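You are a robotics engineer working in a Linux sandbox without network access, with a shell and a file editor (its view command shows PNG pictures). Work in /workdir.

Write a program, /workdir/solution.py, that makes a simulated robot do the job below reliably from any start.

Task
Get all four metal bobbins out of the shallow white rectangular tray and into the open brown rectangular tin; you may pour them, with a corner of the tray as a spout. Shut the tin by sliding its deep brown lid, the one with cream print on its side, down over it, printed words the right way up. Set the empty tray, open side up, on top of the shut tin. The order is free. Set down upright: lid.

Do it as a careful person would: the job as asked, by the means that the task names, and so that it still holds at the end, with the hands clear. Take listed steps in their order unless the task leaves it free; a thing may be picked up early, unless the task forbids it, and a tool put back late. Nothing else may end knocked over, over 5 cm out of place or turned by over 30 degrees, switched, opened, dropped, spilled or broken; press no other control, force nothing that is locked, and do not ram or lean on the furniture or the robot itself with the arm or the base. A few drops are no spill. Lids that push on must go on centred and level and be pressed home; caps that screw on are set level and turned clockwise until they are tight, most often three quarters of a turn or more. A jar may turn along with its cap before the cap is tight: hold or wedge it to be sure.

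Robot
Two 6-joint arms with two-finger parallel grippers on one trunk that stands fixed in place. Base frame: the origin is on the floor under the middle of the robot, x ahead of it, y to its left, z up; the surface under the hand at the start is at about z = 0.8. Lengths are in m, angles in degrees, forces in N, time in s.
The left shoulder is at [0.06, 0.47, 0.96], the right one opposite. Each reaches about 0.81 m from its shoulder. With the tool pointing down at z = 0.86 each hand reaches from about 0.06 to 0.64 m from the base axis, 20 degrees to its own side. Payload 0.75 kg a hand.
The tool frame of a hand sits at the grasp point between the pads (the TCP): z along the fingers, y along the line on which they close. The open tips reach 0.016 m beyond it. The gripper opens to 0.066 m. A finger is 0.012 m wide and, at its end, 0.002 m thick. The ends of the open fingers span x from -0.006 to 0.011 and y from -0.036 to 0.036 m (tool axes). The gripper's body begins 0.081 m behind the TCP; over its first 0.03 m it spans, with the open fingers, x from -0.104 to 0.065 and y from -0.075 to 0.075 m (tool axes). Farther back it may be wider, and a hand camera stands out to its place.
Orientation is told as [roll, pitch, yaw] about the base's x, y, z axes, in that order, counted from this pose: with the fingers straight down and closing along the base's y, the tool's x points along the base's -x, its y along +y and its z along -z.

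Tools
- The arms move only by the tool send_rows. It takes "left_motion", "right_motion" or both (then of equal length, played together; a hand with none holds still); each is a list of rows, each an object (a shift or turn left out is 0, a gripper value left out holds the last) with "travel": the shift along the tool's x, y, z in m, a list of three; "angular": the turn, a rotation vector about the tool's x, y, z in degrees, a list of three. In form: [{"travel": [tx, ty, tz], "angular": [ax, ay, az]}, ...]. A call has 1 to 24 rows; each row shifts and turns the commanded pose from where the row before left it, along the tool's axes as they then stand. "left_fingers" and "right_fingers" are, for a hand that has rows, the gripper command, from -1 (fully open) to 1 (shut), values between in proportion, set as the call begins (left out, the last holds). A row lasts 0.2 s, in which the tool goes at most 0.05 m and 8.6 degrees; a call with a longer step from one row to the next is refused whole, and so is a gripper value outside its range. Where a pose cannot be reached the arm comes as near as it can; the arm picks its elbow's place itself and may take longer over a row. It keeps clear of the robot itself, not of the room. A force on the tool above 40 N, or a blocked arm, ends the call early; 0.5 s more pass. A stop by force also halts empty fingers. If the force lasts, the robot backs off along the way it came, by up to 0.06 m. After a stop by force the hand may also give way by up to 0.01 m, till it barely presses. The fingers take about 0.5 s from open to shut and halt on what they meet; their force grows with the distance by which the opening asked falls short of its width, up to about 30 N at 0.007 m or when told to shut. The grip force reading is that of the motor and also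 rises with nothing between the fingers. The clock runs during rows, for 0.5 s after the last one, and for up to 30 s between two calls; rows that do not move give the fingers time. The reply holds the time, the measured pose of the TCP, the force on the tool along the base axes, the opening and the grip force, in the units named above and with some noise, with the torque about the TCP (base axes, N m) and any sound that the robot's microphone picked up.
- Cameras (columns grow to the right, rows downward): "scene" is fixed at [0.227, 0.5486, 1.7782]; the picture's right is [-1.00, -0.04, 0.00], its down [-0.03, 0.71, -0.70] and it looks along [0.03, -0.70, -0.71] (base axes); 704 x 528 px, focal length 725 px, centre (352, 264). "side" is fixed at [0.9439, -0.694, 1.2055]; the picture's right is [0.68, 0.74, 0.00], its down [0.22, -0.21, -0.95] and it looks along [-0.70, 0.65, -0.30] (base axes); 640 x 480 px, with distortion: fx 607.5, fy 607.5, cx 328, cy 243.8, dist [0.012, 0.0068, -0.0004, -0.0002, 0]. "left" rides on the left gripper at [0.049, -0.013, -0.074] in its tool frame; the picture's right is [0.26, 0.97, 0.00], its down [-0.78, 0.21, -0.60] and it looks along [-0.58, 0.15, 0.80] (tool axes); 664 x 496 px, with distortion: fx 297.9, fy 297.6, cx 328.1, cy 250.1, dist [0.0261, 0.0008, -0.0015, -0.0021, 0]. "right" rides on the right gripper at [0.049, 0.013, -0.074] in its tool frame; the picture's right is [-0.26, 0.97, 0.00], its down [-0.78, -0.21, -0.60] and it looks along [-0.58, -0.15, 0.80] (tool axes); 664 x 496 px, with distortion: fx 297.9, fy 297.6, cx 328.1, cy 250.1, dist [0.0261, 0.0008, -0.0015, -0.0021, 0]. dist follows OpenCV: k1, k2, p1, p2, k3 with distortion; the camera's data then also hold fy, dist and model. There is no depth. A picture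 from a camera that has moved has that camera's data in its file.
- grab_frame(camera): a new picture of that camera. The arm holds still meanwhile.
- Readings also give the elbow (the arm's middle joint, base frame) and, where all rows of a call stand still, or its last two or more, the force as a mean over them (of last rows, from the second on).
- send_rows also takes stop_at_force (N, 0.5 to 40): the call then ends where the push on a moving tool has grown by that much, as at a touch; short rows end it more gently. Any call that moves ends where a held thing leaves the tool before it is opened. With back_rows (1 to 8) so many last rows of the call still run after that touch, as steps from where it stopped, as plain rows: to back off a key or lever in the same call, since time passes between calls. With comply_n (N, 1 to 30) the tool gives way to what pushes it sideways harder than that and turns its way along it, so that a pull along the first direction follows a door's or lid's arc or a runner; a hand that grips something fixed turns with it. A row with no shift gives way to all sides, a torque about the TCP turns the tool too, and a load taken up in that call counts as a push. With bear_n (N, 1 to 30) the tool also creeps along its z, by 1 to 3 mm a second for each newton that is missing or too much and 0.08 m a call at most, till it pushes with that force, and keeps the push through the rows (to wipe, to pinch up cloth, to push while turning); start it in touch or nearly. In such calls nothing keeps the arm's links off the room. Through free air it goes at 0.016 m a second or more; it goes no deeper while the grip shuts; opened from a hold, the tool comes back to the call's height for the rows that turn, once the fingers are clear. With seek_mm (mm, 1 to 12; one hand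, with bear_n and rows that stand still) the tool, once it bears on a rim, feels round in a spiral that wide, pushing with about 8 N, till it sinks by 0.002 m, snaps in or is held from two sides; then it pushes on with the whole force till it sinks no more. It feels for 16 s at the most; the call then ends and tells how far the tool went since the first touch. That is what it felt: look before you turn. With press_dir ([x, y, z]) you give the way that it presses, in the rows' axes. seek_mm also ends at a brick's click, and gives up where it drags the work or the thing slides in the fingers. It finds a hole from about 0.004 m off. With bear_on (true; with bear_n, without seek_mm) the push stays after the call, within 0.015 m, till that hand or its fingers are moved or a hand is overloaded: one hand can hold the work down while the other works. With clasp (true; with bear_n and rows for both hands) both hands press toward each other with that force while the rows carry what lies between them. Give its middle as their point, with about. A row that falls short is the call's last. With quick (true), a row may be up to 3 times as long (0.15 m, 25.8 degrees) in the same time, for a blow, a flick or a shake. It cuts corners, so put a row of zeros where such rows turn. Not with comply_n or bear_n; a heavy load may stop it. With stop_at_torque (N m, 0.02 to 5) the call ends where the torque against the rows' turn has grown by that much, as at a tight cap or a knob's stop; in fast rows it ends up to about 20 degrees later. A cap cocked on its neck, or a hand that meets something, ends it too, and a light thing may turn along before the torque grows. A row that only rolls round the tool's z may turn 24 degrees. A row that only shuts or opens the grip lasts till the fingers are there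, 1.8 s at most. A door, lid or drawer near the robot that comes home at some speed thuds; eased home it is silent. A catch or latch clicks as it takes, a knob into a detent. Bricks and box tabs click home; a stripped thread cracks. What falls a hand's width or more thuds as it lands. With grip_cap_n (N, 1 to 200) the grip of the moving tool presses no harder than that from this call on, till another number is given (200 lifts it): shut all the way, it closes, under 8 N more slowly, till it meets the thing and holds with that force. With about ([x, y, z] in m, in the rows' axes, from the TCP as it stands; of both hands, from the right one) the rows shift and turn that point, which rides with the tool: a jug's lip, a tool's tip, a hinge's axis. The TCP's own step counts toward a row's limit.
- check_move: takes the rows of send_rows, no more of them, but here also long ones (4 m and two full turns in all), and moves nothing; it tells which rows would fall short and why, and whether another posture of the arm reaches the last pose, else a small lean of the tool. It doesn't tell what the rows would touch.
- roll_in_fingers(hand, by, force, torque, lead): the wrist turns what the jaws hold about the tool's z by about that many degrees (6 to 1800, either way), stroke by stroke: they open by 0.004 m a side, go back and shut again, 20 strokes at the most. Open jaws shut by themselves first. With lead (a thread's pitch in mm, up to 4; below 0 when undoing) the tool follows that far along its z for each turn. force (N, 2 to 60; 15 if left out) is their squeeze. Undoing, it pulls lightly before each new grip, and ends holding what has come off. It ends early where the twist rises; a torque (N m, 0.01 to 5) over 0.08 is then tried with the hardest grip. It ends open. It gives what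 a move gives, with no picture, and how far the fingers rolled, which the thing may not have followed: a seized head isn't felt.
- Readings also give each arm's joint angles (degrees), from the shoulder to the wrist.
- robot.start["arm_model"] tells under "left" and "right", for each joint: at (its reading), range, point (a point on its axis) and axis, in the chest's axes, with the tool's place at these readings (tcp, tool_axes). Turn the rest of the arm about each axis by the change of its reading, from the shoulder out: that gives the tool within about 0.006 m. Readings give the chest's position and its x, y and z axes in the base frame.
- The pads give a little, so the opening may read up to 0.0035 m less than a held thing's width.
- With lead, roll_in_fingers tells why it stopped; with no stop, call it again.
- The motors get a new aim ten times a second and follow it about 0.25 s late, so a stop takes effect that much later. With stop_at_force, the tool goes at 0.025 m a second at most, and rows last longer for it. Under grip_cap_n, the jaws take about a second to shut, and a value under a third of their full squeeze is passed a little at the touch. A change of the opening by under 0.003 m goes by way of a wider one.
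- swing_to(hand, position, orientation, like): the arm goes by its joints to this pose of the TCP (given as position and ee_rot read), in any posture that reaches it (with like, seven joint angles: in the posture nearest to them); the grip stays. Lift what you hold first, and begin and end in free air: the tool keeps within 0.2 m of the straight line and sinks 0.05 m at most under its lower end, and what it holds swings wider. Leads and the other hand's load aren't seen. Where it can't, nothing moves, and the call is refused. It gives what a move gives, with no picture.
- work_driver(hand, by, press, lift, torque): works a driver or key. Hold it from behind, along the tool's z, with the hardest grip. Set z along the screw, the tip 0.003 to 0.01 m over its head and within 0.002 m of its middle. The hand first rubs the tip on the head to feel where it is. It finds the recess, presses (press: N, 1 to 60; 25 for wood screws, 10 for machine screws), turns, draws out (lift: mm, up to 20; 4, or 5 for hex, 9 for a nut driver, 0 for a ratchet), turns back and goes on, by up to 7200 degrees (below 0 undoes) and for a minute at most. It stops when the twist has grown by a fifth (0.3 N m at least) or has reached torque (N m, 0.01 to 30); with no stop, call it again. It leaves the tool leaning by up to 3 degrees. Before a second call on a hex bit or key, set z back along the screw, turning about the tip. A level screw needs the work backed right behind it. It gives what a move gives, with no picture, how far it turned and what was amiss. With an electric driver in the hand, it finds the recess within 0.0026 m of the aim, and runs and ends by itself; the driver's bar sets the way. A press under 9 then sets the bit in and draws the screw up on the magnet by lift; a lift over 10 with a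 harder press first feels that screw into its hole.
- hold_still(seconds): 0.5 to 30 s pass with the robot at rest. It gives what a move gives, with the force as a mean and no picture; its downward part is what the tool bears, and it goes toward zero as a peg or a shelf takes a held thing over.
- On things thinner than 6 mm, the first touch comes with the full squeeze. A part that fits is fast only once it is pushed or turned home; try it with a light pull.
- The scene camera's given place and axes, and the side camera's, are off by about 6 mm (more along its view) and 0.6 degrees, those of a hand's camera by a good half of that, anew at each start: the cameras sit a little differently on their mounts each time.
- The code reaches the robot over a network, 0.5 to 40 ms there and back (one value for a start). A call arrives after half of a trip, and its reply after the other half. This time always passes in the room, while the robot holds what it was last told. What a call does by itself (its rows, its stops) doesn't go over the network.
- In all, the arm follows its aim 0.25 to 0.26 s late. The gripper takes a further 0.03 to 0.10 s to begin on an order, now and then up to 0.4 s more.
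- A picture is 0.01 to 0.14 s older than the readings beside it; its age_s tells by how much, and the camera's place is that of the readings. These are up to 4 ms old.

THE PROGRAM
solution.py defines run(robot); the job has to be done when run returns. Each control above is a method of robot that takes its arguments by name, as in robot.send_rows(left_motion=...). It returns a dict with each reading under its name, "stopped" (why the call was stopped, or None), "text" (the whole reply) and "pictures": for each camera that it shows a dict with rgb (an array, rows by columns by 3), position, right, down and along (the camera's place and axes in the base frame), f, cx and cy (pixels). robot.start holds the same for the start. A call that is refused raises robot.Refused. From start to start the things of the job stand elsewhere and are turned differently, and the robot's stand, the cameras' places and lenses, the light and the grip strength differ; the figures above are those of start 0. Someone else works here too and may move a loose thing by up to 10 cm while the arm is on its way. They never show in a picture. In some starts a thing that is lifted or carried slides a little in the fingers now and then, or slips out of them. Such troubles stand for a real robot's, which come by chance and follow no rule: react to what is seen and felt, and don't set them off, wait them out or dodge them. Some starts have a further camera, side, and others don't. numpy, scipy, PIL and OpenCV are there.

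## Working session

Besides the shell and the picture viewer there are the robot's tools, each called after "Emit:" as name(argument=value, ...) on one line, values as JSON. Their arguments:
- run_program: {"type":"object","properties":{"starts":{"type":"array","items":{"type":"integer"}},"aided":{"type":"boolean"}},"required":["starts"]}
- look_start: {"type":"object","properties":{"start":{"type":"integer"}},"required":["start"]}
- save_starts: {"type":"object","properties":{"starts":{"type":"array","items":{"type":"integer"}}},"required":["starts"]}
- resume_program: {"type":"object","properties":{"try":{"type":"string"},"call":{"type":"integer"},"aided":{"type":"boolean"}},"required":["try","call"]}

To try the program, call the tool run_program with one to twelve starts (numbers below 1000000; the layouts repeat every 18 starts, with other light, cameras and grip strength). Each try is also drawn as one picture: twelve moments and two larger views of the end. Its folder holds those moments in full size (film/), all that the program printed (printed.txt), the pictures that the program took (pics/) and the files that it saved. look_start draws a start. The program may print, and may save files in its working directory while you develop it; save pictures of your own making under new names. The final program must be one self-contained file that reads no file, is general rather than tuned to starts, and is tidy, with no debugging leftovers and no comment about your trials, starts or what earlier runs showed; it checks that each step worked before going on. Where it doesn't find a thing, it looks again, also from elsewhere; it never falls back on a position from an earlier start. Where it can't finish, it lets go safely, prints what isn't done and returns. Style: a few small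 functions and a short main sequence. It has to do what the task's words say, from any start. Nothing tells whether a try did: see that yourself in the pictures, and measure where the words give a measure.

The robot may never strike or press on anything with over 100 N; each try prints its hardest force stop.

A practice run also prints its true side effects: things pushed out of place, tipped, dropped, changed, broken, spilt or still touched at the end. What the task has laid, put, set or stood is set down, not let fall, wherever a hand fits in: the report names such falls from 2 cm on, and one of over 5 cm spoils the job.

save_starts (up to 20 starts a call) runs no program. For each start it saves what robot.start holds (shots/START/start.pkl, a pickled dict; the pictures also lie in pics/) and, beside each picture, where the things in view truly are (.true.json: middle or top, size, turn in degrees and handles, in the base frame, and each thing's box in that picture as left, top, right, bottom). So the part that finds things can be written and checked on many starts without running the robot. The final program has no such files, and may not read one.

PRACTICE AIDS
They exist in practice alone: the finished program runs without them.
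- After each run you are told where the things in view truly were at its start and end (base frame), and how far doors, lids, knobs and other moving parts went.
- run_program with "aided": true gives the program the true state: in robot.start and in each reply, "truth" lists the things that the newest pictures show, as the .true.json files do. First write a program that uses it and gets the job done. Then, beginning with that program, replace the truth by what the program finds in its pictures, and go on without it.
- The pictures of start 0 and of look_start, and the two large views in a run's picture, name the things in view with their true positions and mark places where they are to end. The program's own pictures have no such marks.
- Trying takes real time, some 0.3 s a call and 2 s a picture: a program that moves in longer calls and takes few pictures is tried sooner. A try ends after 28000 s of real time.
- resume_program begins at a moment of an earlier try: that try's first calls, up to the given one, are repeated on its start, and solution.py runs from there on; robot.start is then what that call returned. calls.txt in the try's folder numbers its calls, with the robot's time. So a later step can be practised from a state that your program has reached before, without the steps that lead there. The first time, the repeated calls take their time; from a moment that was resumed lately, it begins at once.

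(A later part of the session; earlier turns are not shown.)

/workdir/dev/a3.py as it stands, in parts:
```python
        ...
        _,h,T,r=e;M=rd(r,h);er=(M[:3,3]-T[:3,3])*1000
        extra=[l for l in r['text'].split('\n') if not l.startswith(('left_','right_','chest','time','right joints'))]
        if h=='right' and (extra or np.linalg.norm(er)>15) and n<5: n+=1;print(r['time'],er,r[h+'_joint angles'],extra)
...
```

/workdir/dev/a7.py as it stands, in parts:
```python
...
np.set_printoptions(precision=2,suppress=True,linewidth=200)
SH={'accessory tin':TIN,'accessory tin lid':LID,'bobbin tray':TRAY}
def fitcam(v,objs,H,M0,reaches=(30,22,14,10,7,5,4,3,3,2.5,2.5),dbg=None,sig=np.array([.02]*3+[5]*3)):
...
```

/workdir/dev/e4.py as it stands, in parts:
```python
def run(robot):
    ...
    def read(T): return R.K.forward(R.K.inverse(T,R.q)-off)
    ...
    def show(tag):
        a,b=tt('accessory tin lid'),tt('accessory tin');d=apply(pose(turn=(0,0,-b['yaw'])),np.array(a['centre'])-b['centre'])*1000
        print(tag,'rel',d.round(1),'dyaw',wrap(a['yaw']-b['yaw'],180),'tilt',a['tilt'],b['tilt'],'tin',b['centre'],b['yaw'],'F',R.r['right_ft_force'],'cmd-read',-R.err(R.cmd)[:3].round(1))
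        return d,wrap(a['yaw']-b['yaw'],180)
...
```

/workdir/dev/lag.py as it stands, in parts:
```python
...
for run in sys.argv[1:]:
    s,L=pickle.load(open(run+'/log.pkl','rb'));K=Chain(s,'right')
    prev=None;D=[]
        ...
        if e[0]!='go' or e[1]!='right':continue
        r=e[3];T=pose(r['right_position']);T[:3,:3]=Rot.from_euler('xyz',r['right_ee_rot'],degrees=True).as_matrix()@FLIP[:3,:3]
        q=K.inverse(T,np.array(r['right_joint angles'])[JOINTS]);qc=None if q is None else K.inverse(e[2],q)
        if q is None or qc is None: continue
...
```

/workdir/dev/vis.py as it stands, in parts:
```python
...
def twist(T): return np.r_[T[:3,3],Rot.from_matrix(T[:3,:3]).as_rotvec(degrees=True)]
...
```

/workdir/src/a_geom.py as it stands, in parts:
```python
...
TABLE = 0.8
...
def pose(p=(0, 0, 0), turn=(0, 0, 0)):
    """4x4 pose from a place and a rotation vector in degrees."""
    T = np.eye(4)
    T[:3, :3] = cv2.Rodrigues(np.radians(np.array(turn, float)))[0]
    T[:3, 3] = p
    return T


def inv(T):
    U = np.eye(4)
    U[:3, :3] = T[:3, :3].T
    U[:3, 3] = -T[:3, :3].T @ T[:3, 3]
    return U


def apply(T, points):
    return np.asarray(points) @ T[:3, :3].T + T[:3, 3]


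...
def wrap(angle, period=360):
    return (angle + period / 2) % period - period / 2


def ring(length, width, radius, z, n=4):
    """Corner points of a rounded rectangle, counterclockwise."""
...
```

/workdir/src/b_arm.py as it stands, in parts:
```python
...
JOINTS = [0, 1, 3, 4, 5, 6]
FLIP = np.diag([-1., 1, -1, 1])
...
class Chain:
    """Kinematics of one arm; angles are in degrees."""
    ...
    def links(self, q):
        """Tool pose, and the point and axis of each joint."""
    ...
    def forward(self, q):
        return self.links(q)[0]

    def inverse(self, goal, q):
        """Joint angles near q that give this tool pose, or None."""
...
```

```bash
cd /workdir && cat > src/c_vision.py <<'E'


# ---------------------------------------------------------------- pictures

# Weights on log(r, g, b) that make a thing stand out from the table.
BROWN = np.float32([2, -2.6, .2])
WHITE = np.float32([-1, 0, 1.3])
DARK = np.float32([-.35, -.35, -.1])
SIDES = np.array([[1., 0, 0], [0, 1, 0], [-1, 0, 0], [0, -1, 0]])
UP = np.array([0., 0, 1])


class Box:
    """A thing with a rounded rectangular outline; its frame is in the middle of its foot."""

    def __init__(self, name, size, radius, brink, tint, grazing):
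        self.name, self.size, self.radius, self.tint = name, np.array(size), radius, tint
        self.brink = brink      # height of the top edge as it shows
        self.grazing = grazing  # a wall seen flatter than this cosine mirrors the table
        self.corners = np.vstack([ring(size[0], size[1], radius, z) for z in (0, size[2])])
        self.sides = [(normal, normal * self.size / 2, np.cross(UP, normal),
                       abs(np.cross(UP, normal) @ self.size) / 2 - radius - .001) for normal in SIDES]

    def contour(self, eye):
        """Points and directions of the outline that shows from this place."""
        points, ways = [], []
        for normal, middle, way, half in self.sides:
            for z, sign in ((self.brink, -1), (0, 1)):
                row = middle + z * UP + np.linspace(-half, half, int(half / .002) + 3)[:, None] * way
                facing = (eye - row) @ normal / np.linalg.norm(eye - row, axis=1)
                points.append(row[sign * (facing - self.grazing) > .015])
                ways.append(np.tile(way, (len(points[-1]), 1)))
        for signs in itertools.product((1, -1), repeat=2) if self.size[2] > .03 else ():
            axis = np.r_[signs * (self.size[:2] / 2 - self.radius), 0]
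            sight = unit(eye - axis - self.size / 2 * UP)
            facing = signs * sight[:2]
            if facing.prod() < 0 and facing.max() > self.grazing:
                normal = unit(np.cross(UP, sight))
                sign = np.sign(normal[:2] @ signs)
                heights = np.linspace(.004, self.size[2] - .006, 16)[:, None]
                points.append(axis + sign * self.radius * normal + heights * UP)
                ways.append(np.tile(sign * UP, (16, 1)))
        return np.vstack(points), np.vstack(ways)


TIN = Box('tin', (.118, .05, .075), .005, .0745, BROWN, .345)
LID = Box('lid', (.126, .058, .074), .005, .073, BROWN, .345)
TRAY = Box('tray', (.11, .075, .012), .007, .0115, WHITE, .02)


class Fingers:
    """The fingers at an opening, in the tool frame, as their own camera sees them."""
    tint = DARK
    OUTLINE = np.array([[15.6, 17.6, -20], [8.3, 1.7, 16.4], [6, .1, 15.2], [-1.2, 0, 15.1], [-21.3, 5.6, -40]]) / 1000
    BLADE = np.array([[9.5, 3, 17.5], [7, -1, 16.5], [-2, -1, 16.5], [-2, 3, 16.5], [16.5, 19, -20],
                      [19, 1, -20], [-32, 7, -66], [-30, 30, -50], [17, 30, -40], [20, 5, -60]]) / 1000
    ROOT = np.array([[x, y, z] for x, z in ((18, -26), (24, -34), (28, -43), (30, -55), (0, -50))
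                     for y in (3, 22)]) / 1000

    def __init__(self, width):
        self.parts, points, ways = [], [], []
        for sign in (-1, 1):
            outline, *parts = [(part + [0, width / 2, 0]) * [1, sign, 1]
                               for part in (self.OUTLINE, self.BLADE, self.ROOT)]
            self.parts += parts
            for first, count in ((0, 14), (2, 6), (3, 14)):
                way = outline[first + 1] - outline[first]
                points.append(outline[first] + way * np.linspace(.12, .88, count)[:, None])
                ways.append(np.tile(sign * unit(way), (count, 1)))
        self.edges = np.vstack(points), np.vstack(ways)

    def contour(self, eye):
        return self.edges


def sample(image, pixels, outside=0):
    grid = pixels.reshape(len(pixels), -1, 2).astype(np.float32)
    values = cv2.remap(image, grid, None, cv2.INTER_LINEAR, borderValue=outside)
    return values.reshape(pixels.shape[:-1] + image.shape[2:])


class View:
    """A picture with the lens distortion taken out."""

    def __init__(self, camera, picture, arm=None):
        self.camera, self.arm = camera, arm
        self.angles = arm.q if arm else None
        self.given = pose(picture['position'])
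        self.given[:3, :3] = Rot.from_matrix(np.c_[picture['right'], picture['down'], picture['along']]).as_matrix()
        self.focal = np.array([picture['f'], picture.get('fy', picture['f'])])
        self.centre = np.array([picture['cx'], picture['cy']]) - .5
        rgb = np.asarray(picture['rgb'])
        lens = np.c_[np.r_[np.diag(self.focal), [[0, 0]]], np.r_[self.centre, 1]]
        maps = cv2.initUndistortRectifyMap(lens, np.array(picture.get('dist', [0.] * 5)), None, lens,
                                           rgb.shape[1::-1], cv2.CV_32FC1)
        self.rgb = np.float32(cv2.remap(rgb, *maps, cv2.INTER_CUBIC, borderMode=cv2.BORDER_REPLICATE))
        self.blind = cv2.remap(np.zeros(rgb.shape[:2], np.uint8), *maps, cv2.INTER_NEAREST, borderValue=1)

    def pixels(self, M, points):
        """Where the points of a frame M (given in the camera's frame) show."""
        points = apply(M, points)
        return points[..., :2] / np.maximum(points[..., 2:], .004) * self.focal + self.centre

    def cover(self, M, points, margin=0):
        hull = cv2.convexHull(self.pixels(M, points).astype(np.int32))
        cv2.fillConvexPoly(self.blind, hull, 1)
        cv2.polylines(self.blind, [hull], True, 1, 2 * margin + 1)

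    def slopes(self, tint, blur):
        """Gradient of the tint, scaled to the height of a step."""
        level = cv2.GaussianBlur(np.log(self.rgb + 12) @ tint, (0, 0), blur)
        slopes = np.dstack([cv2.Sobel(level, -1, 1, 0), cv2.Sobel(level, -1, 0, 1)]) * (blur * 2.5 / 8)
        return slopes * (1 - self.blind[..., None])

    def outline(self, M, shape):
        """Points of the shape's outline, their pixels and the outward normals there."""
        points, ways = shape.contour(inv(M)[:3, 3])
        pixels = self.pixels(M, points)
        along = unit(self.pixels(M, points + ways * 1e-4) - pixels)
        return points, pixels, np.c_[-along[:, 1], along[:, 0]]

    def edges(self, pixels, normals, reach, tint):
        """For each pixel: how far along its normal the best edge is, its weight, and whether it is in sight."""
        steps = np.arange(-reach - 2, reach + 2.01, .5)
        across = np.c_[-normals[:, 1], normals[:, 0]][:, None, None] * np.array([-1.5, 0, 1.5])[:, None]
        grid = pixels[:, None, None] + steps[:, None, None] * normals[:, None, None] + across
        rgb, blind = sample(self.rgb, grid).mean(2), sample(self.blind, grid, 1).max(2) > 0
        level = np.log(rgb + 12) @ tint
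        jump = np.linalg.norm(rgb[:, 5:-3] - rgb[:, 3:-5], axis=2)
        contrast = jump / (np.linalg.norm(rgb[:, 4:-4], axis=2) + 40)
        merit = np.sqrt(np.clip((level[:, :-8] - level[:, 8:]) / .4, 0, 1) * np.clip(contrast / .12, 0, 1.5))
        merit *= ~(blind[:, :-8] | blind[:, 4:-4] | blind[:, 8:])
        merit[:, 1:-1] *= (jump[:, 1:-1] >= jump[:, :-2]) & (jump[:, 1:-1] > jump[:, 2:])
        merit[:, [0, -1]] = 0
        steps, rows = steps[4:-4], np.arange(len(pixels))
        best = np.maximum(np.argmax(merit * np.sqrt(jump) * np.exp(-.5 * (steps / reach) ** 2), 1), 1)
        before, peak, after = (jump[rows, best + k] for k in (-1, 0, 1))
        offsets = steps[best] + .25 * np.clip((before - after) / np.minimum(before - 2 * peak + after, -1e-6), -1, 1)
        weights = np.minimum(merit[rows, best], 1)
        return offsets, weights * (weights > .3), ~blind[:, blind.shape[1] // 2]

    def fit(self, shape, M, spread, reach, step=np.zeros(6)):
        """Fits the shape's outline to the edges, near the pose M with this covariance."""
        prior = np.linalg.inv(spread)
        for reach in np.geomspace(reach, 2.5, 4).tolist() + [2.5]:
            T = M @ nudge(step)
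            points, pixels, normals = self.outline(T, shape)
            offsets, weights, in_sight = self.edges(pixels, normals, reach, shape.tint)
            seen = apply(T, points)
            pull = normals * self.focal
            pull = np.c_[pull, -np.sum(pull * seen[:, :2], 1) / seen[:, 2]] / seen[:, 2:] @ T[:3, :3]
            J = np.c_[pull, np.radians(np.cross(points, pull))]
            change, scale = np.zeros(6), max(reach / 4, .6)
            for slack in (3, 3, 1, 1, 1, 1):
                misses = offsets - J @ change
                trust = weights / (1 + (misses / scale / slack) ** 2) ** 2 / (2 * scale) ** 2
                information = J.T @ (trust[:, None] * J) + prior
                change = np.linalg.solve(information, J.T @ (trust * offsets) - prior @ step)
            step = step + change
        hits = np.sum((weights > 0) & (abs(misses) < .9))
        return SimpleNamespace(step=step, spread=np.linalg.inv(information), strain=step @ prior @ step,
                               share=hits / max(in_sight.sum(), .55 * len(points)))

    def scan(self, eye, box, level, xs, ys, yaws):
        """How well the box, standing at this level, matches the picture on a grid of places and yaws."""
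        feet = np.stack(np.meshgrid(xs, ys, [level], indexing='ij'), -1).reshape(-1, 3)
        distance = np.linalg.norm(feet.mean(0) + box.size * UP - eye[:3, 3])
        slopes = self.slopes(box.tint, max(1.3, .7 * (xs[1] - xs[0]) * self.focal[0] / distance))
        scores = np.zeros((len(feet), len(yaws)))
        for k, yaw in enumerate(yaws):
            turn = pose(turn=(0, 0, yaw))
            for normal, middle, way, half in box.sides:
                middles = feet + apply(turn, middle)
                facing = unit(eye[:3, 3] - middles - box.size / 2 * UP) @ apply(turn, normal)
                middles[:, 2] += box.brink * (facing < box.grazing)
                first, last = (self.pixels(inv(eye), middles + apply(turn, way) * end) for end in (-half, half))
                along = unit(last - first)
                row = first[:, None] + (last - first)[:, None] * np.linspace(0, 1, 6)[:, None]
                found = sample(slopes, np.clip(row, -9, 9999))
                scores[:, k] += np.clip(found[..., 0] * along[:, 1:] - found[..., 1] * along[:, :1], -.1, .3).mean(1)
        return scores.reshape(len(xs), len(ys), len(yaws))

    def search(self, eye, box, level, low, high, count):
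        """The likeliest places (x, y, yaw) of the box between two corners of the table."""
        xs, ys = (np.arange(a, b, .005) for a, b in zip(low, high))
        yaws = np.arange(0, 180, 7.5)
        scores, places = self.scan(eye, box, level, xs, ys, yaws), []
        fine = np.linspace(-1, 1, 9)
        for _ in range(count):
            i, j, k = np.unravel_index(scores.argmax(), scores.shape)
            scores[max(i - 3, 0):i + 4, max(j - 3, 0):j + 4] = -1
            grid = xs[i] + .007 * fine, ys[j] + .007 * fine, yaws[k] + 7 * fine
            best = np.unravel_index(self.scan(eye, box, level, *grid).argmax(), (9, 9, 9))
            places.append(np.array([axis[n] for axis, n in zip(grid, best)]))
        return places
E
python3 - <<'E'
import re
p='/workdir/src/a_geom.py';s=open(p).read()
s=s.replace('''def inv(T):''','''def nudge(six):
    return pose(six[:3], six[3:])


def unit(vectors):
    return vectors / (np.linalg.norm(vectors, axis=-1, keepdims=True) + 1e-12)


def inv(T):''')
open(p,'w').write(s)
E
cat > dev/lib.py <<'E'
import glob,pickle,json,time,sys
for f in sorted(glob.glob('/workdir/src/[a-y]_*.py')): exec(compile(open(f).read(),f,'exec'))
from PIL import Image
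np.set_printoptions(precision=2,suppress=True,linewidth=200)
NAMES={'accessory tin':TIN,'accessory tin lid':LID,'bobbin tray':TRAY}
def start_truth(i):
    T={}
    for f in glob.glob(f'/workdir/shots/{i}/pics/*.true.json'):
        for t in json.load(open(f))['things']:
            if t['name'] in NAMES: T[NAMES[t['name']].name]=np.r_[t['centre'][:2],t['yaw']]
    return T
def overlay(view,items,sc=1):
    im=cv2.resize(view.rgb.astype(np.uint8),None,fx=sc,fy=sc,interpolation=cv2.INTER_CUBIC)
    m=cv2.resize(view.blind,None,fx=sc,fy=sc,interpolation=cv2.INTER_NEAREST)>0
    im[m]=(im[m]*.7+np.array([0,0,70])).astype(np.uint8)
    for shape,M in items:
        P,uv,n=view.outline(M,shape);off,w,s=view.edges(uv,n,2.5,shape.tint)
        for u,o,ww in zip(uv,off,w):
            cv2.circle(im,tuple(np.round((np.clip(u,-99,9999)+.5)*sc*16-8).astype(int).tolist()),14,(0,255,0) if ww>0 and abs(o)<.9 else (255,0,0),-1,cv2.LINE_AA,4)
    return im
E
cat > dev/t1.py <<'E'
exec(open('/workdir/dev/lib.py').read())
cam=sys.argv[1]
for i in range(18):
    s=pickle.load(open(f'shots/{i}/start.pkl','rb'));v=View(cam,s['pictures'][cam]);tr=start_truth(i);t=time.time()
    out=f'{i:2d}'
    for box in(TIN,LID,TRAY):
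        res=[]
        for p in v.search(v.given,box,TABLE,(.15,-.62),(.66,.42),4):
            M=inv(v.given)@pose((*p[:2],TABLE),(0,0,p[2]))
            f=v.fit(box,M,np.diag([.01,.01,.006,.8,.8,6])**2,5)
            e=p-tr[box.name];res.append((f.share-f.strain*.01,f.share,f.strain,np.hypot(*e[:2])*1e3,wrap(e[2],180)))
        res.sort(reverse=True);good=[r for r in res if r[3]<30 and abs(r[4])<10];bad=[r for r in res if r not in good]
        out+=f' | {box.name} '+('%.2f %4.1f %4.1fmm %4.1f'%good[0][1:] if good else 'MISSING           ')+' bad %.2f %4.1f'%bad[0][1:3]
    print(out,'%.1fs'%(time.time()-t))
E
python3 dev/t1.py scene
```

```text
 0 | tin 0.96  1.3  6.7mm -1.8 bad 0.61  0.5 | lid 0.91  0.5  9.9mm  0.0 bad 0.55  0.1 | tray 0.94  0.8  8.1mm  0.0 bad 0.57  0.3 8.0s
 1 | tin 0.94  0.2 17.3mm -1.2 bad 0.66  0.3 | lid 0.93  0.9 20.8mm  2.5 bad 0.65  0.3 | tray 0.80  0.9 15.4mm  0.0 bad 0.67  0.7 9.2s
 2 | tin 0.86  0.9  8.1mm -0.8 bad 0.65  1.0 | lid 0.73  0.2  7.5mm -1.2 bad 0.53  0.7 | tray 0.52  0.8 10.1mm  0.0 bad 0.42  0.0 8.9s
 3 | tin 0.92  2.7 11.5mm -0.8 bad 0.39  0.0 | lid 1.00  0.6 13.6mm  0.5 bad 0.51  0.2 | tray 0.65  1.1 15.4mm  0.0 bad 0.36  0.1 8.9s
 4 | tin 0.88  2.4  3.3mm  0.0 bad 0.52  1.0 | lid 1.00  0.1  7.7mm -1.5 bad 0.47  0.1 | tray 0.93  1.2  4.4mm  0.0 bad 0.49  0.2 8.4s
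 5 | tin 0.91  1.3 15.4mm -0.2 bad 0.50  0.5 | lid 1.00  0.1 18.7mm -2.0 bad 0.52  0.3 | tray 0.73  1.7 16.3mm  0.0 bad 0.35  0.2 7.7s
 6 | tin 0.77  1.4  6.2mm  0.2 bad 0.67  3.4 | lid 1.00  0.9  7.0mm  2.0 bad 0.68  0.5 | tray 0.50  0.2  5.0mm  0.0 bad 0.27  0.2 8.1s
 7 | tin 0.94  0.2 13.4mm -0.8 bad 0.82  4.6 | lid 1.00  1.5 15.2mm -0.8 bad 0.75  5.3 | tray 0.93  3.2 13.6mm  0.0 bad 0.56  0.2 7.9sTraceback (most recent call last):
  File "/workdir/dev/t1.py", line 13, in <module>
    out+=f' | {box.name} '+('%.2f %4.1f %4.1fmm %4.1f'%good[0][1:] if good else 'MISSING           ')+' bad %.2f %4.1f'%bad[0][1:3]
                                                                                                                        ~~~^^^
IndexError: list index out of range
```

```bash
cd /workdir && cat > dev/t2.py <<'E'
exec(open('/workdir/dev/lib.py').read())
ims=[]
for i in (2,6,3,5,8,13,15,16):
    s=pickle.load(open(f'shots/{i}/start.pkl','rb'));v=View('scene',s['pictures']['scene']);tr=start_truth(i)['tray']
    p=v.search(v.given,TRAY,TABLE,tr[:2]-.03,tr[:2]+.03,1)[0]
    M=inv(v.given)@pose((*p[:2],TABLE),(0,0,p[2]));f=v.fit(TRAY,M,np.diag([.01,.01,.006,.8,.8,6])**2,5);M=M@nudge(f.step);print(i,f.share)
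    c=(v.pixels(M,np.zeros(3))*3).astype(int);im=np.pad(overlay(v,[(TRAY,M)],3),((200,200),(200,200),(0,0)))
    ims.append(im[c[1]+30:c[1]+370,c[0]+10:c[0]+390])
Image.fromarray(np.vstack([np.hstack(ims[:4]),np.hstack(ims[4:])])).save('/tmp/m.png')
E
python3 dev/t2.py
```

```text
2 0.5348837209302325
6 0.5
3 0.6511627906976745
5 0.7325581395348837
8 0.686046511627907
13 0.5
15 0.686046511627907
16 0.686046511627907
```

View /tmp/m.png

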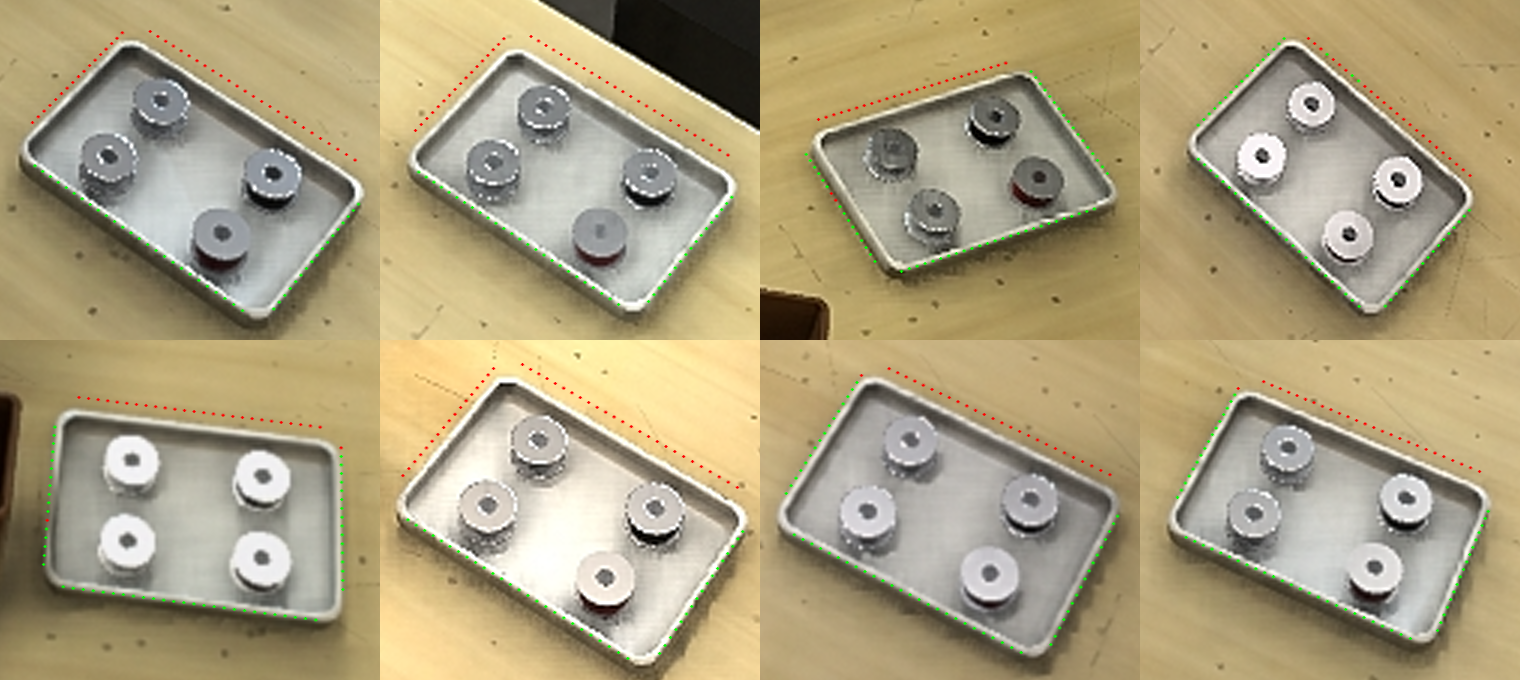

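```bash
cd /workdir && sed -i "s/.0115, WHITE, .02)/.0115, WHITE, 2)/; s/np.arange(a, b, .005)/np.arange(a, b, .007)/; s/np.arange(0, 180, 7.5)/np.arange(0, 180, 10)/; s/max(i - 3, 0):i + 4, max(j - 3, 0):j + 4/max(i - 2, 0):i + 3, max(j - 2, 0):j + 3/; s/xs\[i\] + .007 \* fine, ys\[j\] + .007 \* fine, yaws\[k\] + 7 \* fine/xs[i] + .008 * fine, ys[j] + .008 * fine, yaws[k] + 9 * fine/" src/c_vision.py && sed -i "s/' bad %.2f %4.1f'%bad\[0\]\[1:3\]/(' bad %.2f %4.1f'%bad[0][1:3] if bad else '')/" dev/t1.py && (python3 dev/t1.py side > /tmp/side.txt &  python3 dev/t1.py scene; wait; cat /tmp/side.txt)
```

```text
 0 | tin 0.97  1.4  7.8mm -0.5 bad 0.61  0.4 | lid 0.91  0.5  9.1mm  1.2 bad 0.55  0.1 | tray 0.99  0.1  6.3mm  0.0 bad 0.49  0.3 3.7s
 1 | tin 0.94  0.4 18.4mm -3.5 bad 0.94  6.6 | lid 0.93  0.9 20.2mm  2.8 bad 0.65  0.4 | tray 0.67  0.5 10.6mm  0.0 bad 0.71  1.8 4.0s
 2 | tin 0.86  0.9  7.1mm  0.0 bad 0.64  0.6 | lid 0.73  0.2  7.0mm -0.2 bad 0.53  1.3 | tray 1.00  0.1 10.0mm  0.0 bad 0.43  0.2 3.9s
 3 | tin 0.91  2.8 10.8mm -1.2 bad 0.61  7.1 | lid 1.00  0.6 14.4mm  0.2 bad 0.52  0.1 | tray 0.98  0.1 10.0mm  0.0 bad 0.45  0.0 4.0s
 4 | tin 0.88  2.3  3.6mm  0.0 bad 0.52  1.5 | lid 1.00  0.2  7.1mm -2.2 bad 0.47  0.3 | tray 0.98  0.8  6.3mm  0.0 bad 0.49  0.6 4.1s
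 5 | tin 0.91  1.4 15.0mm  0.2 bad 0.59  1.8 | lid 1.00  0.1 19.9mm -0.8 bad 1.00  6.6 | tray 1.00  0.8 16.3mm  0.0 bad 0.37  0.4 3.9s
 6 | tin 0.77  1.4  6.4mm  0.2 bad 0.51  2.8 | lid 1.00  0.8  6.1mm  0.8 bad 1.00  7.7 | tray 1.00  0.5  5.4mm  0.0 bad 0.44  0.1 3.7s
 7 | tin 0.95  0.4 18.0mm  1.0 bad 0.48  0.6 | lid 1.00  1.5 14.8mm  1.5 bad 0.77  5.5 | tray 0.85  0.8  9.1mm  0.0 bad 0.48  0.2 3.6s
 8 | tin 0.87  3.7  9.2mm  1.0 bad 0.89 14.3 | lid 1.00  3.6  7.0mm -0.5 bad 0.54  0.4 | tray 0.98  1.0 11.7mm  0.0 bad 0.21  0.1 3.6s
 9 | tin 0.71  0.1  5.0mm -1.2 bad 0.43  0.1 | lid 0.96  1.0  5.8mm -0.8 bad 0.66  1.5 | tray 0.91  0.4  3.2mm  0.0 bad 0.34  0.1 4.2s
10 | tin 0.74  0.5  6.7mm -1.2 bad 0.49  0.3 | lid MISSING            bad 0.58  0.1 | tray 0.98  0.1  5.0mm  0.0 bad 0.49  2.1 3.5s
11 | tin 1.00  0.6  8.5mm  1.0 bad 0.50  0.1 | lid 1.00  0.3  9.4mm  2.5 bad 0.50  0.6 | tray 0.93  1.7 15.3mm  0.0 bad 0.42  0.5 3.7s
12 | tin 0.89  1.6  7.3mm -0.8 bad 0.67  0.3 | lid 0.74  2.3 12.1mm -1.2 bad 0.61  0.2 | tray 1.00  2.2 10.0mm  0.0 bad 0.31  0.1 4.8s
13 | tin 1.00  0.9 15.1mm -0.8 bad 0.50  0.7 | lid 1.00  0.5 18.0mm  1.0 bad 0.67  0.5 | tray 1.00  0.6 12.2mm  0.0 bad 0.52  0.1 4.6s
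14 | tin 0.98  1.2  5.1mm  0.0 bad 0.60  0.7 | lid 0.89  0.7  2.2mm  1.0 bad 0.43  0.7 | tray 0.98  0.7  8.5mm  0.0 bad 0.45  0.8 3.7s
15 | tin 0.89  2.5  8.5mm  2.8 bad 0.46  0.6 | lid 0.95  1.9  8.6mm -1.5 bad 0.48  0.5 | tray 1.00  0.9  6.3mm  0.0 bad 0.42  0.0 4.0s
16 | tin 0.84  2.7 10.2mm -0.8 bad 0.55  0.3 | lid 0.88  0.3  5.4mm  1.8 bad 0.56  0.5 | tray 1.00  0.3  8.2mm  0.0 bad 0.43  0.1 3.8s
17 | tin 0.81  1.4  4.0mm  2.2 bad 0.39  0.2 | lid 0.76  3.0  8.5mm  7.0 bad 0.58  0.3 | tray 0.70  0.6  6.4mm  0.0 bad 0.47  0.2 4.2s
 0 | tin MISSING            bad 0.44  1.2 | lid 0.69  2.1  8.1mm  2.2 bad 0.75  5.1 | tray 0.95  2.6  6.4mm  0.0 bad 0.41  0.7 3.8s
 1 | tin 0.82  0.2  6.3mm  0.0 bad 0.42  2.4 | lid 0.80  2.7  0.0mm  8.2 bad 0.52  0.8 | tray 0.99  0.1  7.3mm  0.0 bad 0.41  0.1 3.5s
 2 | tin 0.95  0.2  7.1mm  0.0 bad 0.27  0.2 | lid 0.96  0.1  4.5mm -0.2 bad 0.56  0.4 | tray 0.93  1.5  6.7mm  0.0 bad 0.42  0.2 3.6s
 3 | tin 0.90  1.6  7.1mm  1.0 bad 0.43  0.6 | lid MISSING            bad 0.65  0.6 | tray 0.97  0.2  5.8mm  0.0 bad 0.57  0.7 3.6s
 4 | tin 0.86  0.6  9.0mm -2.2 bad 0.49  1.1 | lid 0.47  0.4 21.6mm -4.5 bad 0.57  0.3 | tray 1.00  0.4  7.1mm  0.0 bad 0.43  1.8 3.7s
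 5 | tin 0.67  0.3  5.8mm -1.0 bad 0.26  0.4 | lid 0.69  0.4  7.1mm -3.0 bad 0.78  1.9 | tray 0.92  1.0  7.1mm  0.0 bad 0.43  0.1 3.6s
 6 | tin 1.00  1.0 11.7mm -0.8 bad 0.59  2.2 | lid 0.87  0.7 11.2mm -1.5 bad 0.76  5.7 | tray 0.99  0.6  5.4mm  0.0 bad 0.64  2.7 3.4s
 7 | tin 0.97  3.4  7.1mm  0.0 bad 0.38  0.3 | lid MISSING            bad 0.76  0.6 | tray 0.92  2.9 18.0mm  2.2 bad 0.73  0.5 3.3s
 8 | tin 0.89  0.4 23.6mm  1.0 bad 0.70  1.6 | lid 0.86  0.5 22.8mm -1.8 bad 0.75  2.1 | tray 0.63  0.3 20.8mm -2.2 bad 0.63  0.5 3.2s
 9 | tin 0.89  0.5  2.2mm  0.0 bad 0.97  6.7 | lid 0.93  0.1  4.1mm -0.8 bad 0.70  9.2 | tray 0.85  1.7 17.5mm  0.0 bad 0.37  0.2 3.7s
10 | tin MISSING            bad 0.73  2.6 | lid 0.62  3.1 23.3mm -3.0 bad 0.53  0.3 | tray 0.99  3.2 15.8mm  0.0 bad 0.55  0.3 3.7s
11 | tin 0.82  0.3  2.2mm -1.2 bad 0.72 10.2 | lid 1.00  0.3  2.2mm  0.2 bad 1.00  5.2 | tray 0.81  0.2  7.2mm  0.0 bad 0.56  5.3 3.8s
12 | tin 0.85  1.0 27.1mm  4.8 bad 0.32  0.7 | lid MISSING            bad 0.64  4.8 | tray 0.99  0.9 21.4mm  0.0 bad 0.43  0.1 3.5s
13 | tin 0.73  2.9 20.2mm -1.8 bad 0.40  0.2 | lid 0.84  0.5 10.2mm -3.5 bad 0.57  0.3 | tray 0.95  1.2 11.2mm -2.2 bad 0.58  0.0 3.4s
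14 | tin 0.87  1.5  5.1mm -4.5 bad 0.54  4.6 | lid MISSING            bad 0.72  2.5 | tray 0.98  0.4  3.2mm  0.0 bad 0.50  0.4 3.2s
15 | tin 0.99  2.4 11.2mm -0.5 bad 0.38  0.1 | lid MISSING            bad 0.50  0.4 | tray 0.95  2.4 15.8mm  0.0 bad 0.56  0.3 3.7s
16 | tin 0.72  0.9  8.9mm -5.0 bad 0.61  3.9 | lid MISSING            bad 0.39  0.2 | tray 0.81  2.5 15.8mm  0.0 bad 0.59  0.2 3.5s
17 | tin 0.53  1.4 15.0mm -1.0 bad 0.62  2.2 | lid 0.82  0.7  8.1mm  0.5 bad 0.40  0.5 | tray 0.97  0.5  6.7mm  0.0 bad 0.34  0.1 3.6s
```

```bash
cd /workdir && cat > src/d_world.py <<'E'


# ---------------------------------------------------------------- what is known

def spreads(mm, degrees):
    return np.r_[np.ones(3) * mm / 1000, np.ones(3) * degrees]


class World:
    """Kalman filter over the places of the things and the errors of the arms and cameras."""

    def __init__(self):
        doubts = {'play': [.06, .12, .15, .2, .2, .2], 'scene': spreads([6, 6, 12], .7), 'side': spreads([6, 6, 12], .7)}
        for hand in ('left', 'right'):
            doubts[hand + ' joints'] = [.6, .8, 1, 2, 1.5, 2, 1, 1]
            doubts[hand] = spreads([4, 4, 6], .35)
        for box in (TIN, LID, TRAY):
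            doubts[box.name] = [.03, .03, 15]
        ends = np.cumsum([len(doubt) for doubt in doubts.values()])
        self.slots = {name: np.arange(end - len(doubts[name]), end) for name, end in zip(doubts, ends)}
        self.doubts = np.concatenate(list(doubts.values()))
        self.x, self.P = np.zeros(ends[-1]), np.diag(self.doubts ** 2)
        self.levels = {}  # foot heights of the things that have been found

    def forget(self, name, value):
        slots = self.slots[name]
        self.x[slots], self.P[slots], self.P[:, slots] = value, 0, 0
        self.P[slots, slots] = self.doubts[slots] ** 2

    def put(self, box, place, level=TABLE):
        self.forget(box.name, place)
        self.levels[box] = level

    def pose(self, box, x=None):
        place = (self.x if x is None else x)[self.slots[box.name]]
        return pose((*place[:2], self.levels[box]), (0, 0, place[2]))

    def joint_errors(self, arm, q, x=None):
        """True less read joint angles: fixed offsets, and sag under the arm's weight."""
        errors = (self.x if x is None else x)[self.slots[arm.hand + ' joints']]
        points = arm.chain.links(q)[1]
        levers = np.linalg.norm((points[4] - points[1:3])[:, :2], axis=1) / .3
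        return errors[:6] + np.r_[0, errors[6:] * (levers - [1.5, 1]), 0, 0, 0]

    def mount(self, view, x=None):
        """Pose of a hand's camera in its tool frame."""
        error = (self.x if x is None else x)[self.slots[view.camera]]
        return inv(view.arm.chain.forward(view.angles)) @ view.given @ nudge(error)

    def eye(self, view, x=None):
        """True pose of the camera that took this view."""
        x = self.x if x is None else x
        if not view.arm:
            return view.given @ nudge(x[self.slots[view.camera]])
        q = view.angles + self.joint_errors(view.arm, view.angles, x) + x[self.slots['play']]
        return view.arm.chain.forward(q) @ self.mount(view, x)

    def measure(self, view, shape, model, names, reach, step=np.zeros(6), floor=spreads([.25, .25, .4], [.5, .5, .15])):
        """Fits a shape whose pose in the camera is model(x); the result can be given to absorb."""
        M, H = model(self.x), np.zeros((6, len(self.x)))
        for slot in np.concatenate([self.slots[name] for name in names]):
            x = self.x.copy()
            x[slot] += self.doubts[slot] / 100
            H[:, slot] = twist(inv(M) @ model(x)) * 100 / self.doubts[slot]
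        expected = H @ self.P @ H.T + np.diag(floor ** 2)
        fit = view.fit(shape, M, expected, reach, step)
        fit.gain, fit.expected = self.P @ H.T @ np.linalg.inv(expected), expected
        return fit

    def absorb(self, fit):
        self.x = self.x + fit.gain @ fit.step
        self.P = self.P - fit.gain @ (fit.expected - fit.spread) @ fit.gain.T

    def measure_box(self, view, box, place=None):
        names = [box.name, view.camera] + (['play', view.camera + ' joints'] if view.arm else [])
        step = np.zeros(6)
        if place is not None:
            step = twist(inv(self.pose(box)) @ pose((*place[:2], self.levels[box]), (0, 0, place[2])))
            step[5] = wrap(step[5], 180)
        return self.measure(view, box, lambda x: inv(self.eye(view, x)) @ self.pose(box, x), names, 7, step)

    def calibrate(self, views, width):
        """Finds how a hand's camera sits, from the fingers in some of its pictures."""
        fingers, steps = Fingers(width), np.arange(-15, 16) * .0006
        shifts = np.stack(np.meshgrid(steps, steps, steps[::2] * 1.7), -1).reshape(-1, 1, 3)
        M, scores = inv(self.mount(views[0])), 0
        points, _, normals = views[0].outline(M, fingers)
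        pixels = views[0].pixels(M, points + shifts)
        for view in views:
            scores += np.clip(-np.sum(sample(view.slopes(DARK, 2.5), pixels) * normals, 2), 0, .4).mean(1)
        start = self.mount(views[0]) @ np.eye(4)
        for view in views:
            step = twist(self.mount(view) @ inv(start) @ pose(shifts[scores.argmax(), 0]))
            fit = self.measure(view, fingers, lambda x: inv(self.mount(view, x)), [view.camera], 4, step, spreads(.15, .2))
            DEBUG.append((fit.share, fit.strain))
            if fit.share > .6:
                self.absorb(fit)
DEBUG = []
E
cat > dev/t3.py <<'E'
exec(open('/workdir/dev/lib.py').read())
def rdq(K,r,h):
    T=pose(r[h+'_position']);T[:3,:3]=Rot.from_euler('xyz',r[h+'_ee_rot'],degrees=True).as_matrix()@FLIP[:3,:3]
    return K.inverse(T,np.array(r[h+'_joint angles'])[JOINTS])
for run in sys.argv[1:]:
    s,L=pickle.load(open(run+'/log.pkl','rb'));K=Chain(s,'right');W=World();V=[];qs=[]
    for e in L:
        if e[0]=='go' and e[1]=='right':
            q=rdq(K,e[3],'right');qc=None if q is None else K.inverse(e[2],q);qs.append(q)
        if e[0]=='snap' and e[3]=='cal':
            q=rdq(K,e[4],'right')
            if q is None: continue
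            v=View('right',e[2]['pictures']['right'],SimpleNamespace(hand='right',chain=K,q=q));v.tr={NAMES[t['name']]:np.r_[t['centre'][:2],t['yaw']] for t in e[2]['truth'] if t['name'] in NAMES};v.dir=np.sign(q-qs[-3]) if qs[-3] is not None else q*0;V.append(v)
    W.calibrate(V[:3],.066);print(DEBUG,W.x[W.slots['right']]*[1e3,1e3,1e3,1,1,1]);PL=[]
    for v in V:
        for part in Fingers(.066).parts: v.cover(inv(W.mount(v)),part)
        W.forget('play',0);o=''
        for box in(TIN,LID):
            if box not in v.tr: continue
            tr=v.tr[box]
            p=v.search(W.eye(v),box,TABLE,tr[:2]-.03,tr[:2]+.03,1)[0]
            if box not in W.levels or np.hypot(*(W.pose(box)[:2,3]-tr[:2]))>.04: W.put(box,p)
            f=W.measure_box(v,box,p)
            if f.share>.7 and f.strain<25: W.absorb(f)
            o+=f' | {box.name} {f.share:.2f} {f.strain:5.1f} step {f.step[:3]*1e3} err {(W.x[W.slots[box.name]]-tr)[:2]*1e3}'
        print(o);PL.append(np.r_[v.dir,W.x[W.slots['play']]])
    print(W.x[W.slots['right joints']],np.sqrt(np.diag(W.P))[W.slots['right joints']],W.x[W.slots['right']]*[1e3,1e3,1e3,1,1,1])
    PL=np.array(PL)[5:];print('play sd',PL[:,6:].std(0),'corr with dir',(PL[:,:6]*PL[:,6:]).mean(0))
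E
python3 dev/t3.py runs/003_start12 runs/003_start4 | cut -c1-180
```

```text
Traceback (most recent call last):
  File "/workdir/dev/t3.py", line 13, in <module>
    v=View('right',e[2]['pictures']['right'],SimpleNamespace(hand='right',chain=K,q=q));v.tr={NAMES[t['name']]:np.r_[t['centre'][:2],t['yaw']] for t in e[2]['truth'] if t['name'] in NAMES};v.dir=np.sign(q-qs[-3]) if qs[-3] is not None else q*0;V.append(v)
                                                                                                                                                                                                                        ~~^^^^
IndexError: list index out of range
```

```bash
cd /workdir && python3 - <<'E'
p='/workdir/src/d_world.py';s=open(p).read()
s=s.replace("        start = self.mount(views[0]) @ np.eye(4)\n","").replace("@ inv(start) @","@ M @")
open(p,'w').write(s)
E
sed -i 's/if qs\[-3\] is not None else/if len(qs)>2 and qs[-3] is not None else/' dev/t3.py; python3 dev/t3.py runs/003_start12 runs/003_start4 | cut -c1-180
```

```text
[(np.float64(0.6176470588235294), np.float64(1.369609172289714)), (np.float64(0.6029411764705882), np.float64(0.8918709896745682)), (np.float64(0.6323529411764706), np.float64(0.73
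 | tin 0.18   0.2 step [-0.23 -4.88 -2.64] err [ -2. -23.] | lid 0.81   0.0 step [ 0.76 -1.01  0.06] err [3.12 1.73]
 | tin 0.21   0.2 step [-0.74 -2.11 -3.26] err [ -2. -23.] | lid 0.79   0.2 step [-1.38 -0.27  0.05] err [3.12 2.93]
 | tin 0.09   0.0 step [-0.75  5.9  -0.36] err [ -2. -23.] | lid 0.59   0.5 step [0.38 0.64 3.21] err [3.12 2.93]
 | tin 0.66   5.3 step [  0.13 -18.76   1.52] err [ -2. -23.] | lid 0.93   1.1 step [-0.81  2.23  4.68] err [-2.16  4.69]
 | tin 0.44   0.3 step [17.29  1.92 -0.47] err [ -2. -23.] | lid 0.85   8.0 step [-3.92 -6.58 -5.76] err [7.24 6.34]
 | tin 0.29   4.6 step [-19.45  -6.96  -0.06] err [ -2. -23.] | lid 0.51   4.0 step [-1.34  2.67 -2.1 ] err [7.24 6.34]
 | tin 0.96  12.9 step [  8.22 -25.17  -8.  ] err [-4.44 10.21] | lid 0.72   1.2 step [ 0.85  1.21 -0.76] err [8.82 8.63]
 | tin 0.96   5.9 step [ 5.05 -1.63  1.5 ] err [-3.76  8.11] | lid 0.44   1.0 step [-0.03  0.88  0.09] err [6.33 6.92]
 | tin 0.79   2.4 step [2.81 1.24 0.72] err [-2.82  7.92] | lid 0.98   1.4 step [-0.18  1.14 -0.35] err [6.16 7.67]
 | tin 0.82   2.3 step [ 2.88 -1.4   1.99] err [-1.34  9.3 ] | lid 0.79   2.4 step [-1.14 -0.78  0.02] err [5.41 7.08]
 | tin 0.86   1.2 step [ 1.45 -0.67  0.05] err [-1.81  8.88] | lid 0.85   1.5 step [-0.86 -0.38  0.86] err [4.74 6.91]
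 | tin 0.62   1.0 step [-1.75 -0.45 -0.16] err [-2.23  8.9 ] | lid 0.55   0.3 step [ 0.82 -0.75  0.29] err [4.74 6.91]
 | tin 0.90   3.5 step [-1.74  0.16  1.45] err [-2.47  8.12] | lid 0.57   2.0 step [ 0.82 -0.04 -1.07] err [5.16 6.64]
 | tin 0.40   0.2 step [-0.1   0.86 -0.69] err [-2.47  8.12] | lid 0.51   0.4 step [-0.05  0.84 -0.12] err [5.16 6.64]
 | tin 0.83   1.2 step [1.91 0.16 0.51] err [-1.86  8.43] | lid 0.95   0.4 step [-0.25 -0.32  0.11] err [4.99 6.77]
 | tin 0.60   2.4 step [-2.26  1.91 -1.22] err [-1.96  8.27] | lid 0.85   1.6 step [-2.39  0.54  0.3 ] err [5.11 6.64]
 | tin 0.53   2.6 step [-2.29  1.72 -1.14] err [-2.13  8.2 ] | lid 0.79   1.8 step [-2.37  0.41  0.34] err [5.06 6.57]
 | tin 0.80   1.2 step [-0.   -1.98  1.86] err [-2.19  8.17] | lid 0.55   0.5 step [ 0.27 -0.47 -0.09] err [5.47 6.53]
 | tin 0.94   0.2 step [ 0.06 -0.09  0.07] err [-2.33  8.1 ] | lid 0.84   0.9 step [ 0.44  0.49 -0.56] err [5.36 6.51]
 | tin 0.97   0.4 step [-1.06  0.16 -0.25] err [-2.45  7.63] | lid 0.96   2.0 step [ 1.18  0.17 -0.68] err [5.14 6.6 ]
 | tin 0.99   1.2 step [-0.84 -0.31 -0.36] err [-2.08  7.71] | lid 0.54   0.0 step [ 0.11  0.03 -0.1 ] err [5.36 6.61]
 | tin 0.81   1.8 step [-1.47 -0.19 -0.31] err [-1.89  7.69] | lid 0.62   0.1 step [ 0.09 -0.29  0.06] err [5.59 6.63]
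 | tin 0.96   1.1 step [-0.52 -0.61 -0.29] err [-1.85  7.67] | lid 0.48   0.1 step [ 0.01 -0.19  0.08] err [5.69 6.58]
 | tin 0.79   0.5 step [ 0.76  1.01 -0.46] err [-1.91  7.53] | lid 0.53   0.3 step [-0.4  -0.02  0.46] err [5.51 6.48]
 | tin 0.62   1.7 step [-1.93  1.42 -1.09] err [-1.91  7.53] | lid 0.82   0.7 step [-0.31  1.06  0.19] err [5.26 6.4 ]
 | tin 0.71   1.0 step [ 0.65  1.84 -1.18] err [-2.13  7.15] | lid 0.59   0.1 step [ 0.1  -0.18  0.21] err [5.1  6.19]
 | tin 0.67   1.0 step [ 0.96  1.64 -1.04] err [-2.13  7.15] | lid 0.53   0.5 step [-0.41  1.08  0.04] err [5.1  6.19]
 | tin 0.48   0.2 step [ 0.16 -0.54  0.44] err [-2.13  7.15] | lid 0.81   0.1 step [ 0.27  0.27 -0.02] err [5.06 6.24]
[-0.05 -0.31 -0.71  1.18  0.11 -3.09 -0.49 -0.41] [0.56 0.31 0.45 0.16 0.21 0.61 0.38 0.98] [ 0.34 -3.   -0.6   0.67  0.18 -0.32]
play sd [0.01 0.04 0.05 0.09 0.08 0.05] corr with dir [ 0.   -0.01  0.01 -0.01  0.01 -0.  ]
[(np.float64(0.6176470588235294), np.float64(1.369609172289714)), (np.float64(0.6029411764705882), np.float64(0.8918709896745682)), (np.float64(0.6323529411764706), np.float64(0.73
 | tin 0.98   0.6 step [ 4.44  2.91 -1.42] err [-3.37  9.46] | lid 0.80   0.3 step [0.54 0.49 1.68] err [-11.35   9.3 ]
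 | tin 1.00   0.3 step [ 0.63  0.04 -0.03] err [-3.42 11.2 ] | lid 0.78   0.4 step [-0.23  0.16  0.16] err [-11.74   8.9 ]
 | tin 0.93   0.5 step [0.43 1.29 1.31] err [-2.01 10.84] | lid 0.59   0.7 step [ 0.28 -0.27 -0.22] err [-11.04   8.96]
 | tin 0.99   3.9 step [-2.88  0.29 -2.86] err [-2.81 10.13] | lid 0.63   1.4 step [-0.06 -0.73  0.19] err [-12.92   8.39]
 | tin 0.89   0.8 step [-1.4   1.02 -0.55] err [-2.69  9.93] | lid 0.84   1.0 step [-0.55 -0.46  0.47] err [-11.51   8.25]
 | tin 0.42   0.2 step [0.13 0.75 0.22] err [-2.39 10.07] | lid 0.84   2.6 step [-0.47  2.21 -1.72] err [-9.58  7.48]
 | tin 0.58   4.4 step [-3.15 -2.84 -1.41] err [-1.79  9.67] | lid 0.88   1.5 step [ 0.42  0.65 -1.39] err [-8.45  6.83]
 | tin 0.98   1.6 step [ 1.87 -1.04  0.5 ] err [-1.64  8.82] | lid 0.78   0.6 step [-0.22  0.08  0.63] err [-7.92  6.54]
 | tin 0.68   2.0 step [-2.39  1.86 -1.69] err [-1.87  9.07] | lid 0.78   1.3 step [-0.98  1.46  0.79] err [-8.34  6.6 ]
 | tin 1.00   3.8 step [-3.41  0.96 -2.04] err [-1.61  9.08] | lid 0.69   2.3 step [-0.14 -0.94 -0.15] err [-8.82  6.73]
 | tin 0.70   1.0 step [-1.27  1.1  -0.99] err [-1.61  9.08] | lid 0.97   0.4 step [0.82 0.13 0.15] err [-8.82  6.68]
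 | tin 0.66   1.0 step [-1.68  0.54 -1.41] err [-1.49  8.99] | lid 0.85   0.8 step [ 1.25  0.52 -0.02] err [-9.11  6.59]
 | tin 0.99   5.9 step [-2.7  -2.08 -4.16] err [-0.33  8.42] | lid 0.57   0.8 step [ 0.34 -0.33  0.08] err [-9.51  6.4 ]
 | tin 0.98   3.5 step [-2.25 -2.45 -3.16] err [0.6  8.58] | lid 0.69   0.4 step [ 0.55 -0.02 -0.55] err [-8.96  6.69]
 | tin 1.00   0.2 step [-0.59 -0.25 -0.61] err [0.69 8.64] | lid 0.74   0.5 step [ 0.28 -0.39 -0.48] err [-8.5   6.68]
 | tin 0.97   5.0 step [3.28 3.34 3.71] err [1.46 8.66] | lid 0.52   0.6 step [-0.26 -0.3   0.47] err [-6.61  6.57]
 | tin 0.97   2.4 step [2.5  1.88 2.31] err [1.81 8.63] | lid 0.47   0.7 step [-0.27 -0.34  0.46] err [-5.73  6.44]
 | tin 0.85   2.9 step [-2.01 -0.39 -0.45] err [1.36 8.36] | lid 0.77   1.7 step [ 0.2  -0.86 -1.1 ] err [-5.59  5.96]
 | tin 0.98   2.5 step [-1.41 -1.37 -2.68] err [1.34 8.05] | lid 0.62   1.1 step [ 0.14 -0.54 -0.57] err [-5.94  6.  ]
 | tin 0.96   1.8 step [-0.97 -1.14 -2.21] err [1.41 8.04] | lid 0.57   1.2 step [ 0.14 -0.57 -0.59] err [-6.21  6.02]
 | tin 0.03   0.0 step [-0.2  -0.05 -0.26] err [1.41 8.04] | lid 0.66   1.0 step [0.04 0.05 1.09] err [-6.21  6.02]
 | tin 1.00   4.6 step [ 0.1  -2.57 -2.85] err [2.01 6.78] | lid 0.73   0.3 step [-0.31 -0.01  0.64] err [-7.22  4.89]
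 | tin 0.24   0.1 step [-0.35 -0.13 -0.4 ] err [2.1  6.68] | lid 0.69   0.5 step [ 0.24  0.92 -0.25] err [-7.22  4.89]
 | tin 1.00   1.2 step [0.8  1.42 1.61] err [2.23 6.57] | lid 0.42   4.3 step [ 0.15 -1.22 -1.02] err [-7.05  4.78]
 | tin 0.72   1.0 step [ 0.51 -0.84 -0.46] err [2.46 6.44] | lid 0.50   2.3 step [ 0.57  0.96 -0.51] err [-7.3   4.71]
 | tin 0.89   6.8 step [-1.18 -3.31 -0.36] err [2.62 6.45] | lid 0.38   8.6 step [ 1.09 -1.3  -1.83] err [-7.32  4.87]
 | tin 0.43   1.8 step [-1.65 -1.37 -1.  ] err [2.62 6.45] | lid 0.57   1.7 step [ 0.79 -1.23 -0.53] err [-7.32  4.87]
 | tin 0.96   2.9 step [-1.99 -1.42 -2.85] err [2.58 6.53] | lid 0.45   0.5 step [ 0.11 -0.42 -0.37] err [-7.32  4.95]
[ 0.05 -0.32  0.43 -0.68 -0.27  1.18 -0.55  0.41] [0.58 0.29 0.45 0.15 0.22 0.54 0.29 0.94] [-0.46  3.09 -0.09  0.2   0.26 -0.28]
play sd [0.02 0.06 0.08 0.11 0.1  0.04] corr with dir [ 0.    0.01 -0.03  0.    0.02 -0.02]
```

```bash
cd /workdir && cat > dev/t4.py <<'E'
exec(open('/workdir/dev/t3.py').read().split('    W.calibrate')[0])
ims=[]
for k in range(0,28,2):
    W=World();DEBUG.clear();W.calibrate(V[k:k+1],.066);print(k,np.array(DEBUG),W.x[W.slots['right']]*[1e3,1e3,1e3,1,1,1])
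    if k in(0,2,8,12): ims.append(overlay(V[k],[(Fingers(.066),inv(W.mount(V[k])))]))
Image.fromarray(np.vstack([np.hstack(ims[:2]),np.hstack(ims[2:])])).save('/tmp/m.png')
E
python3 dev/t4.py runs/003_start12
```

```text
0 [[0.62 1.37]] [ 0.74 -3.82 -0.34  0.06 -0.07 -0.18]
2 [[0.85 2.75]] [ 2.47 -3.07 -6.69  0.1  -0.05 -0.19]
4 [[0.87 2.76]] [ 2.63 -3.25 -6.2   0.08 -0.03 -0.22]
6 [[1.   2.47]] [ 2.64 -3.06 -6.31  0.06 -0.05 -0.16]
8 [[0.94 2.81]] [ 2.75 -3.17 -6.72  0.12 -0.02 -0.17]
10 [[1.   2.91]] [ 2.69 -3.01 -6.54  0.09 -0.04 -0.24]
12 [[0.62 1.47]] [ 0.94 -3.8  -0.44  0.09 -0.1  -0.17]
14 [[0.6  1.52]] [ 1.15 -4.   -0.1   0.08 -0.07 -0.17]
16 [[1.  2.7]] [ 2.85 -2.82 -6.36  0.08 -0.01 -0.22]
18 [[0.88 2.85]] [ 2.78 -3.04 -6.41  0.05 -0.04 -0.23]
20 [[0.88 2.66]] [ 2.27 -3.24 -6.43  0.05 -0.02 -0.21]
22 [[0.9  2.83]] [ 2.79 -2.97 -6.5   0.08 -0.02 -0.22]
24 [[0.68 2.8 ]] [ 2.68 -3.24 -6.48  0.08 -0.02 -0.2 ]
26 [[0.74 2.9 ]] [ 2.82 -3.24 -6.7   0.07  0.01 -0.21]
```

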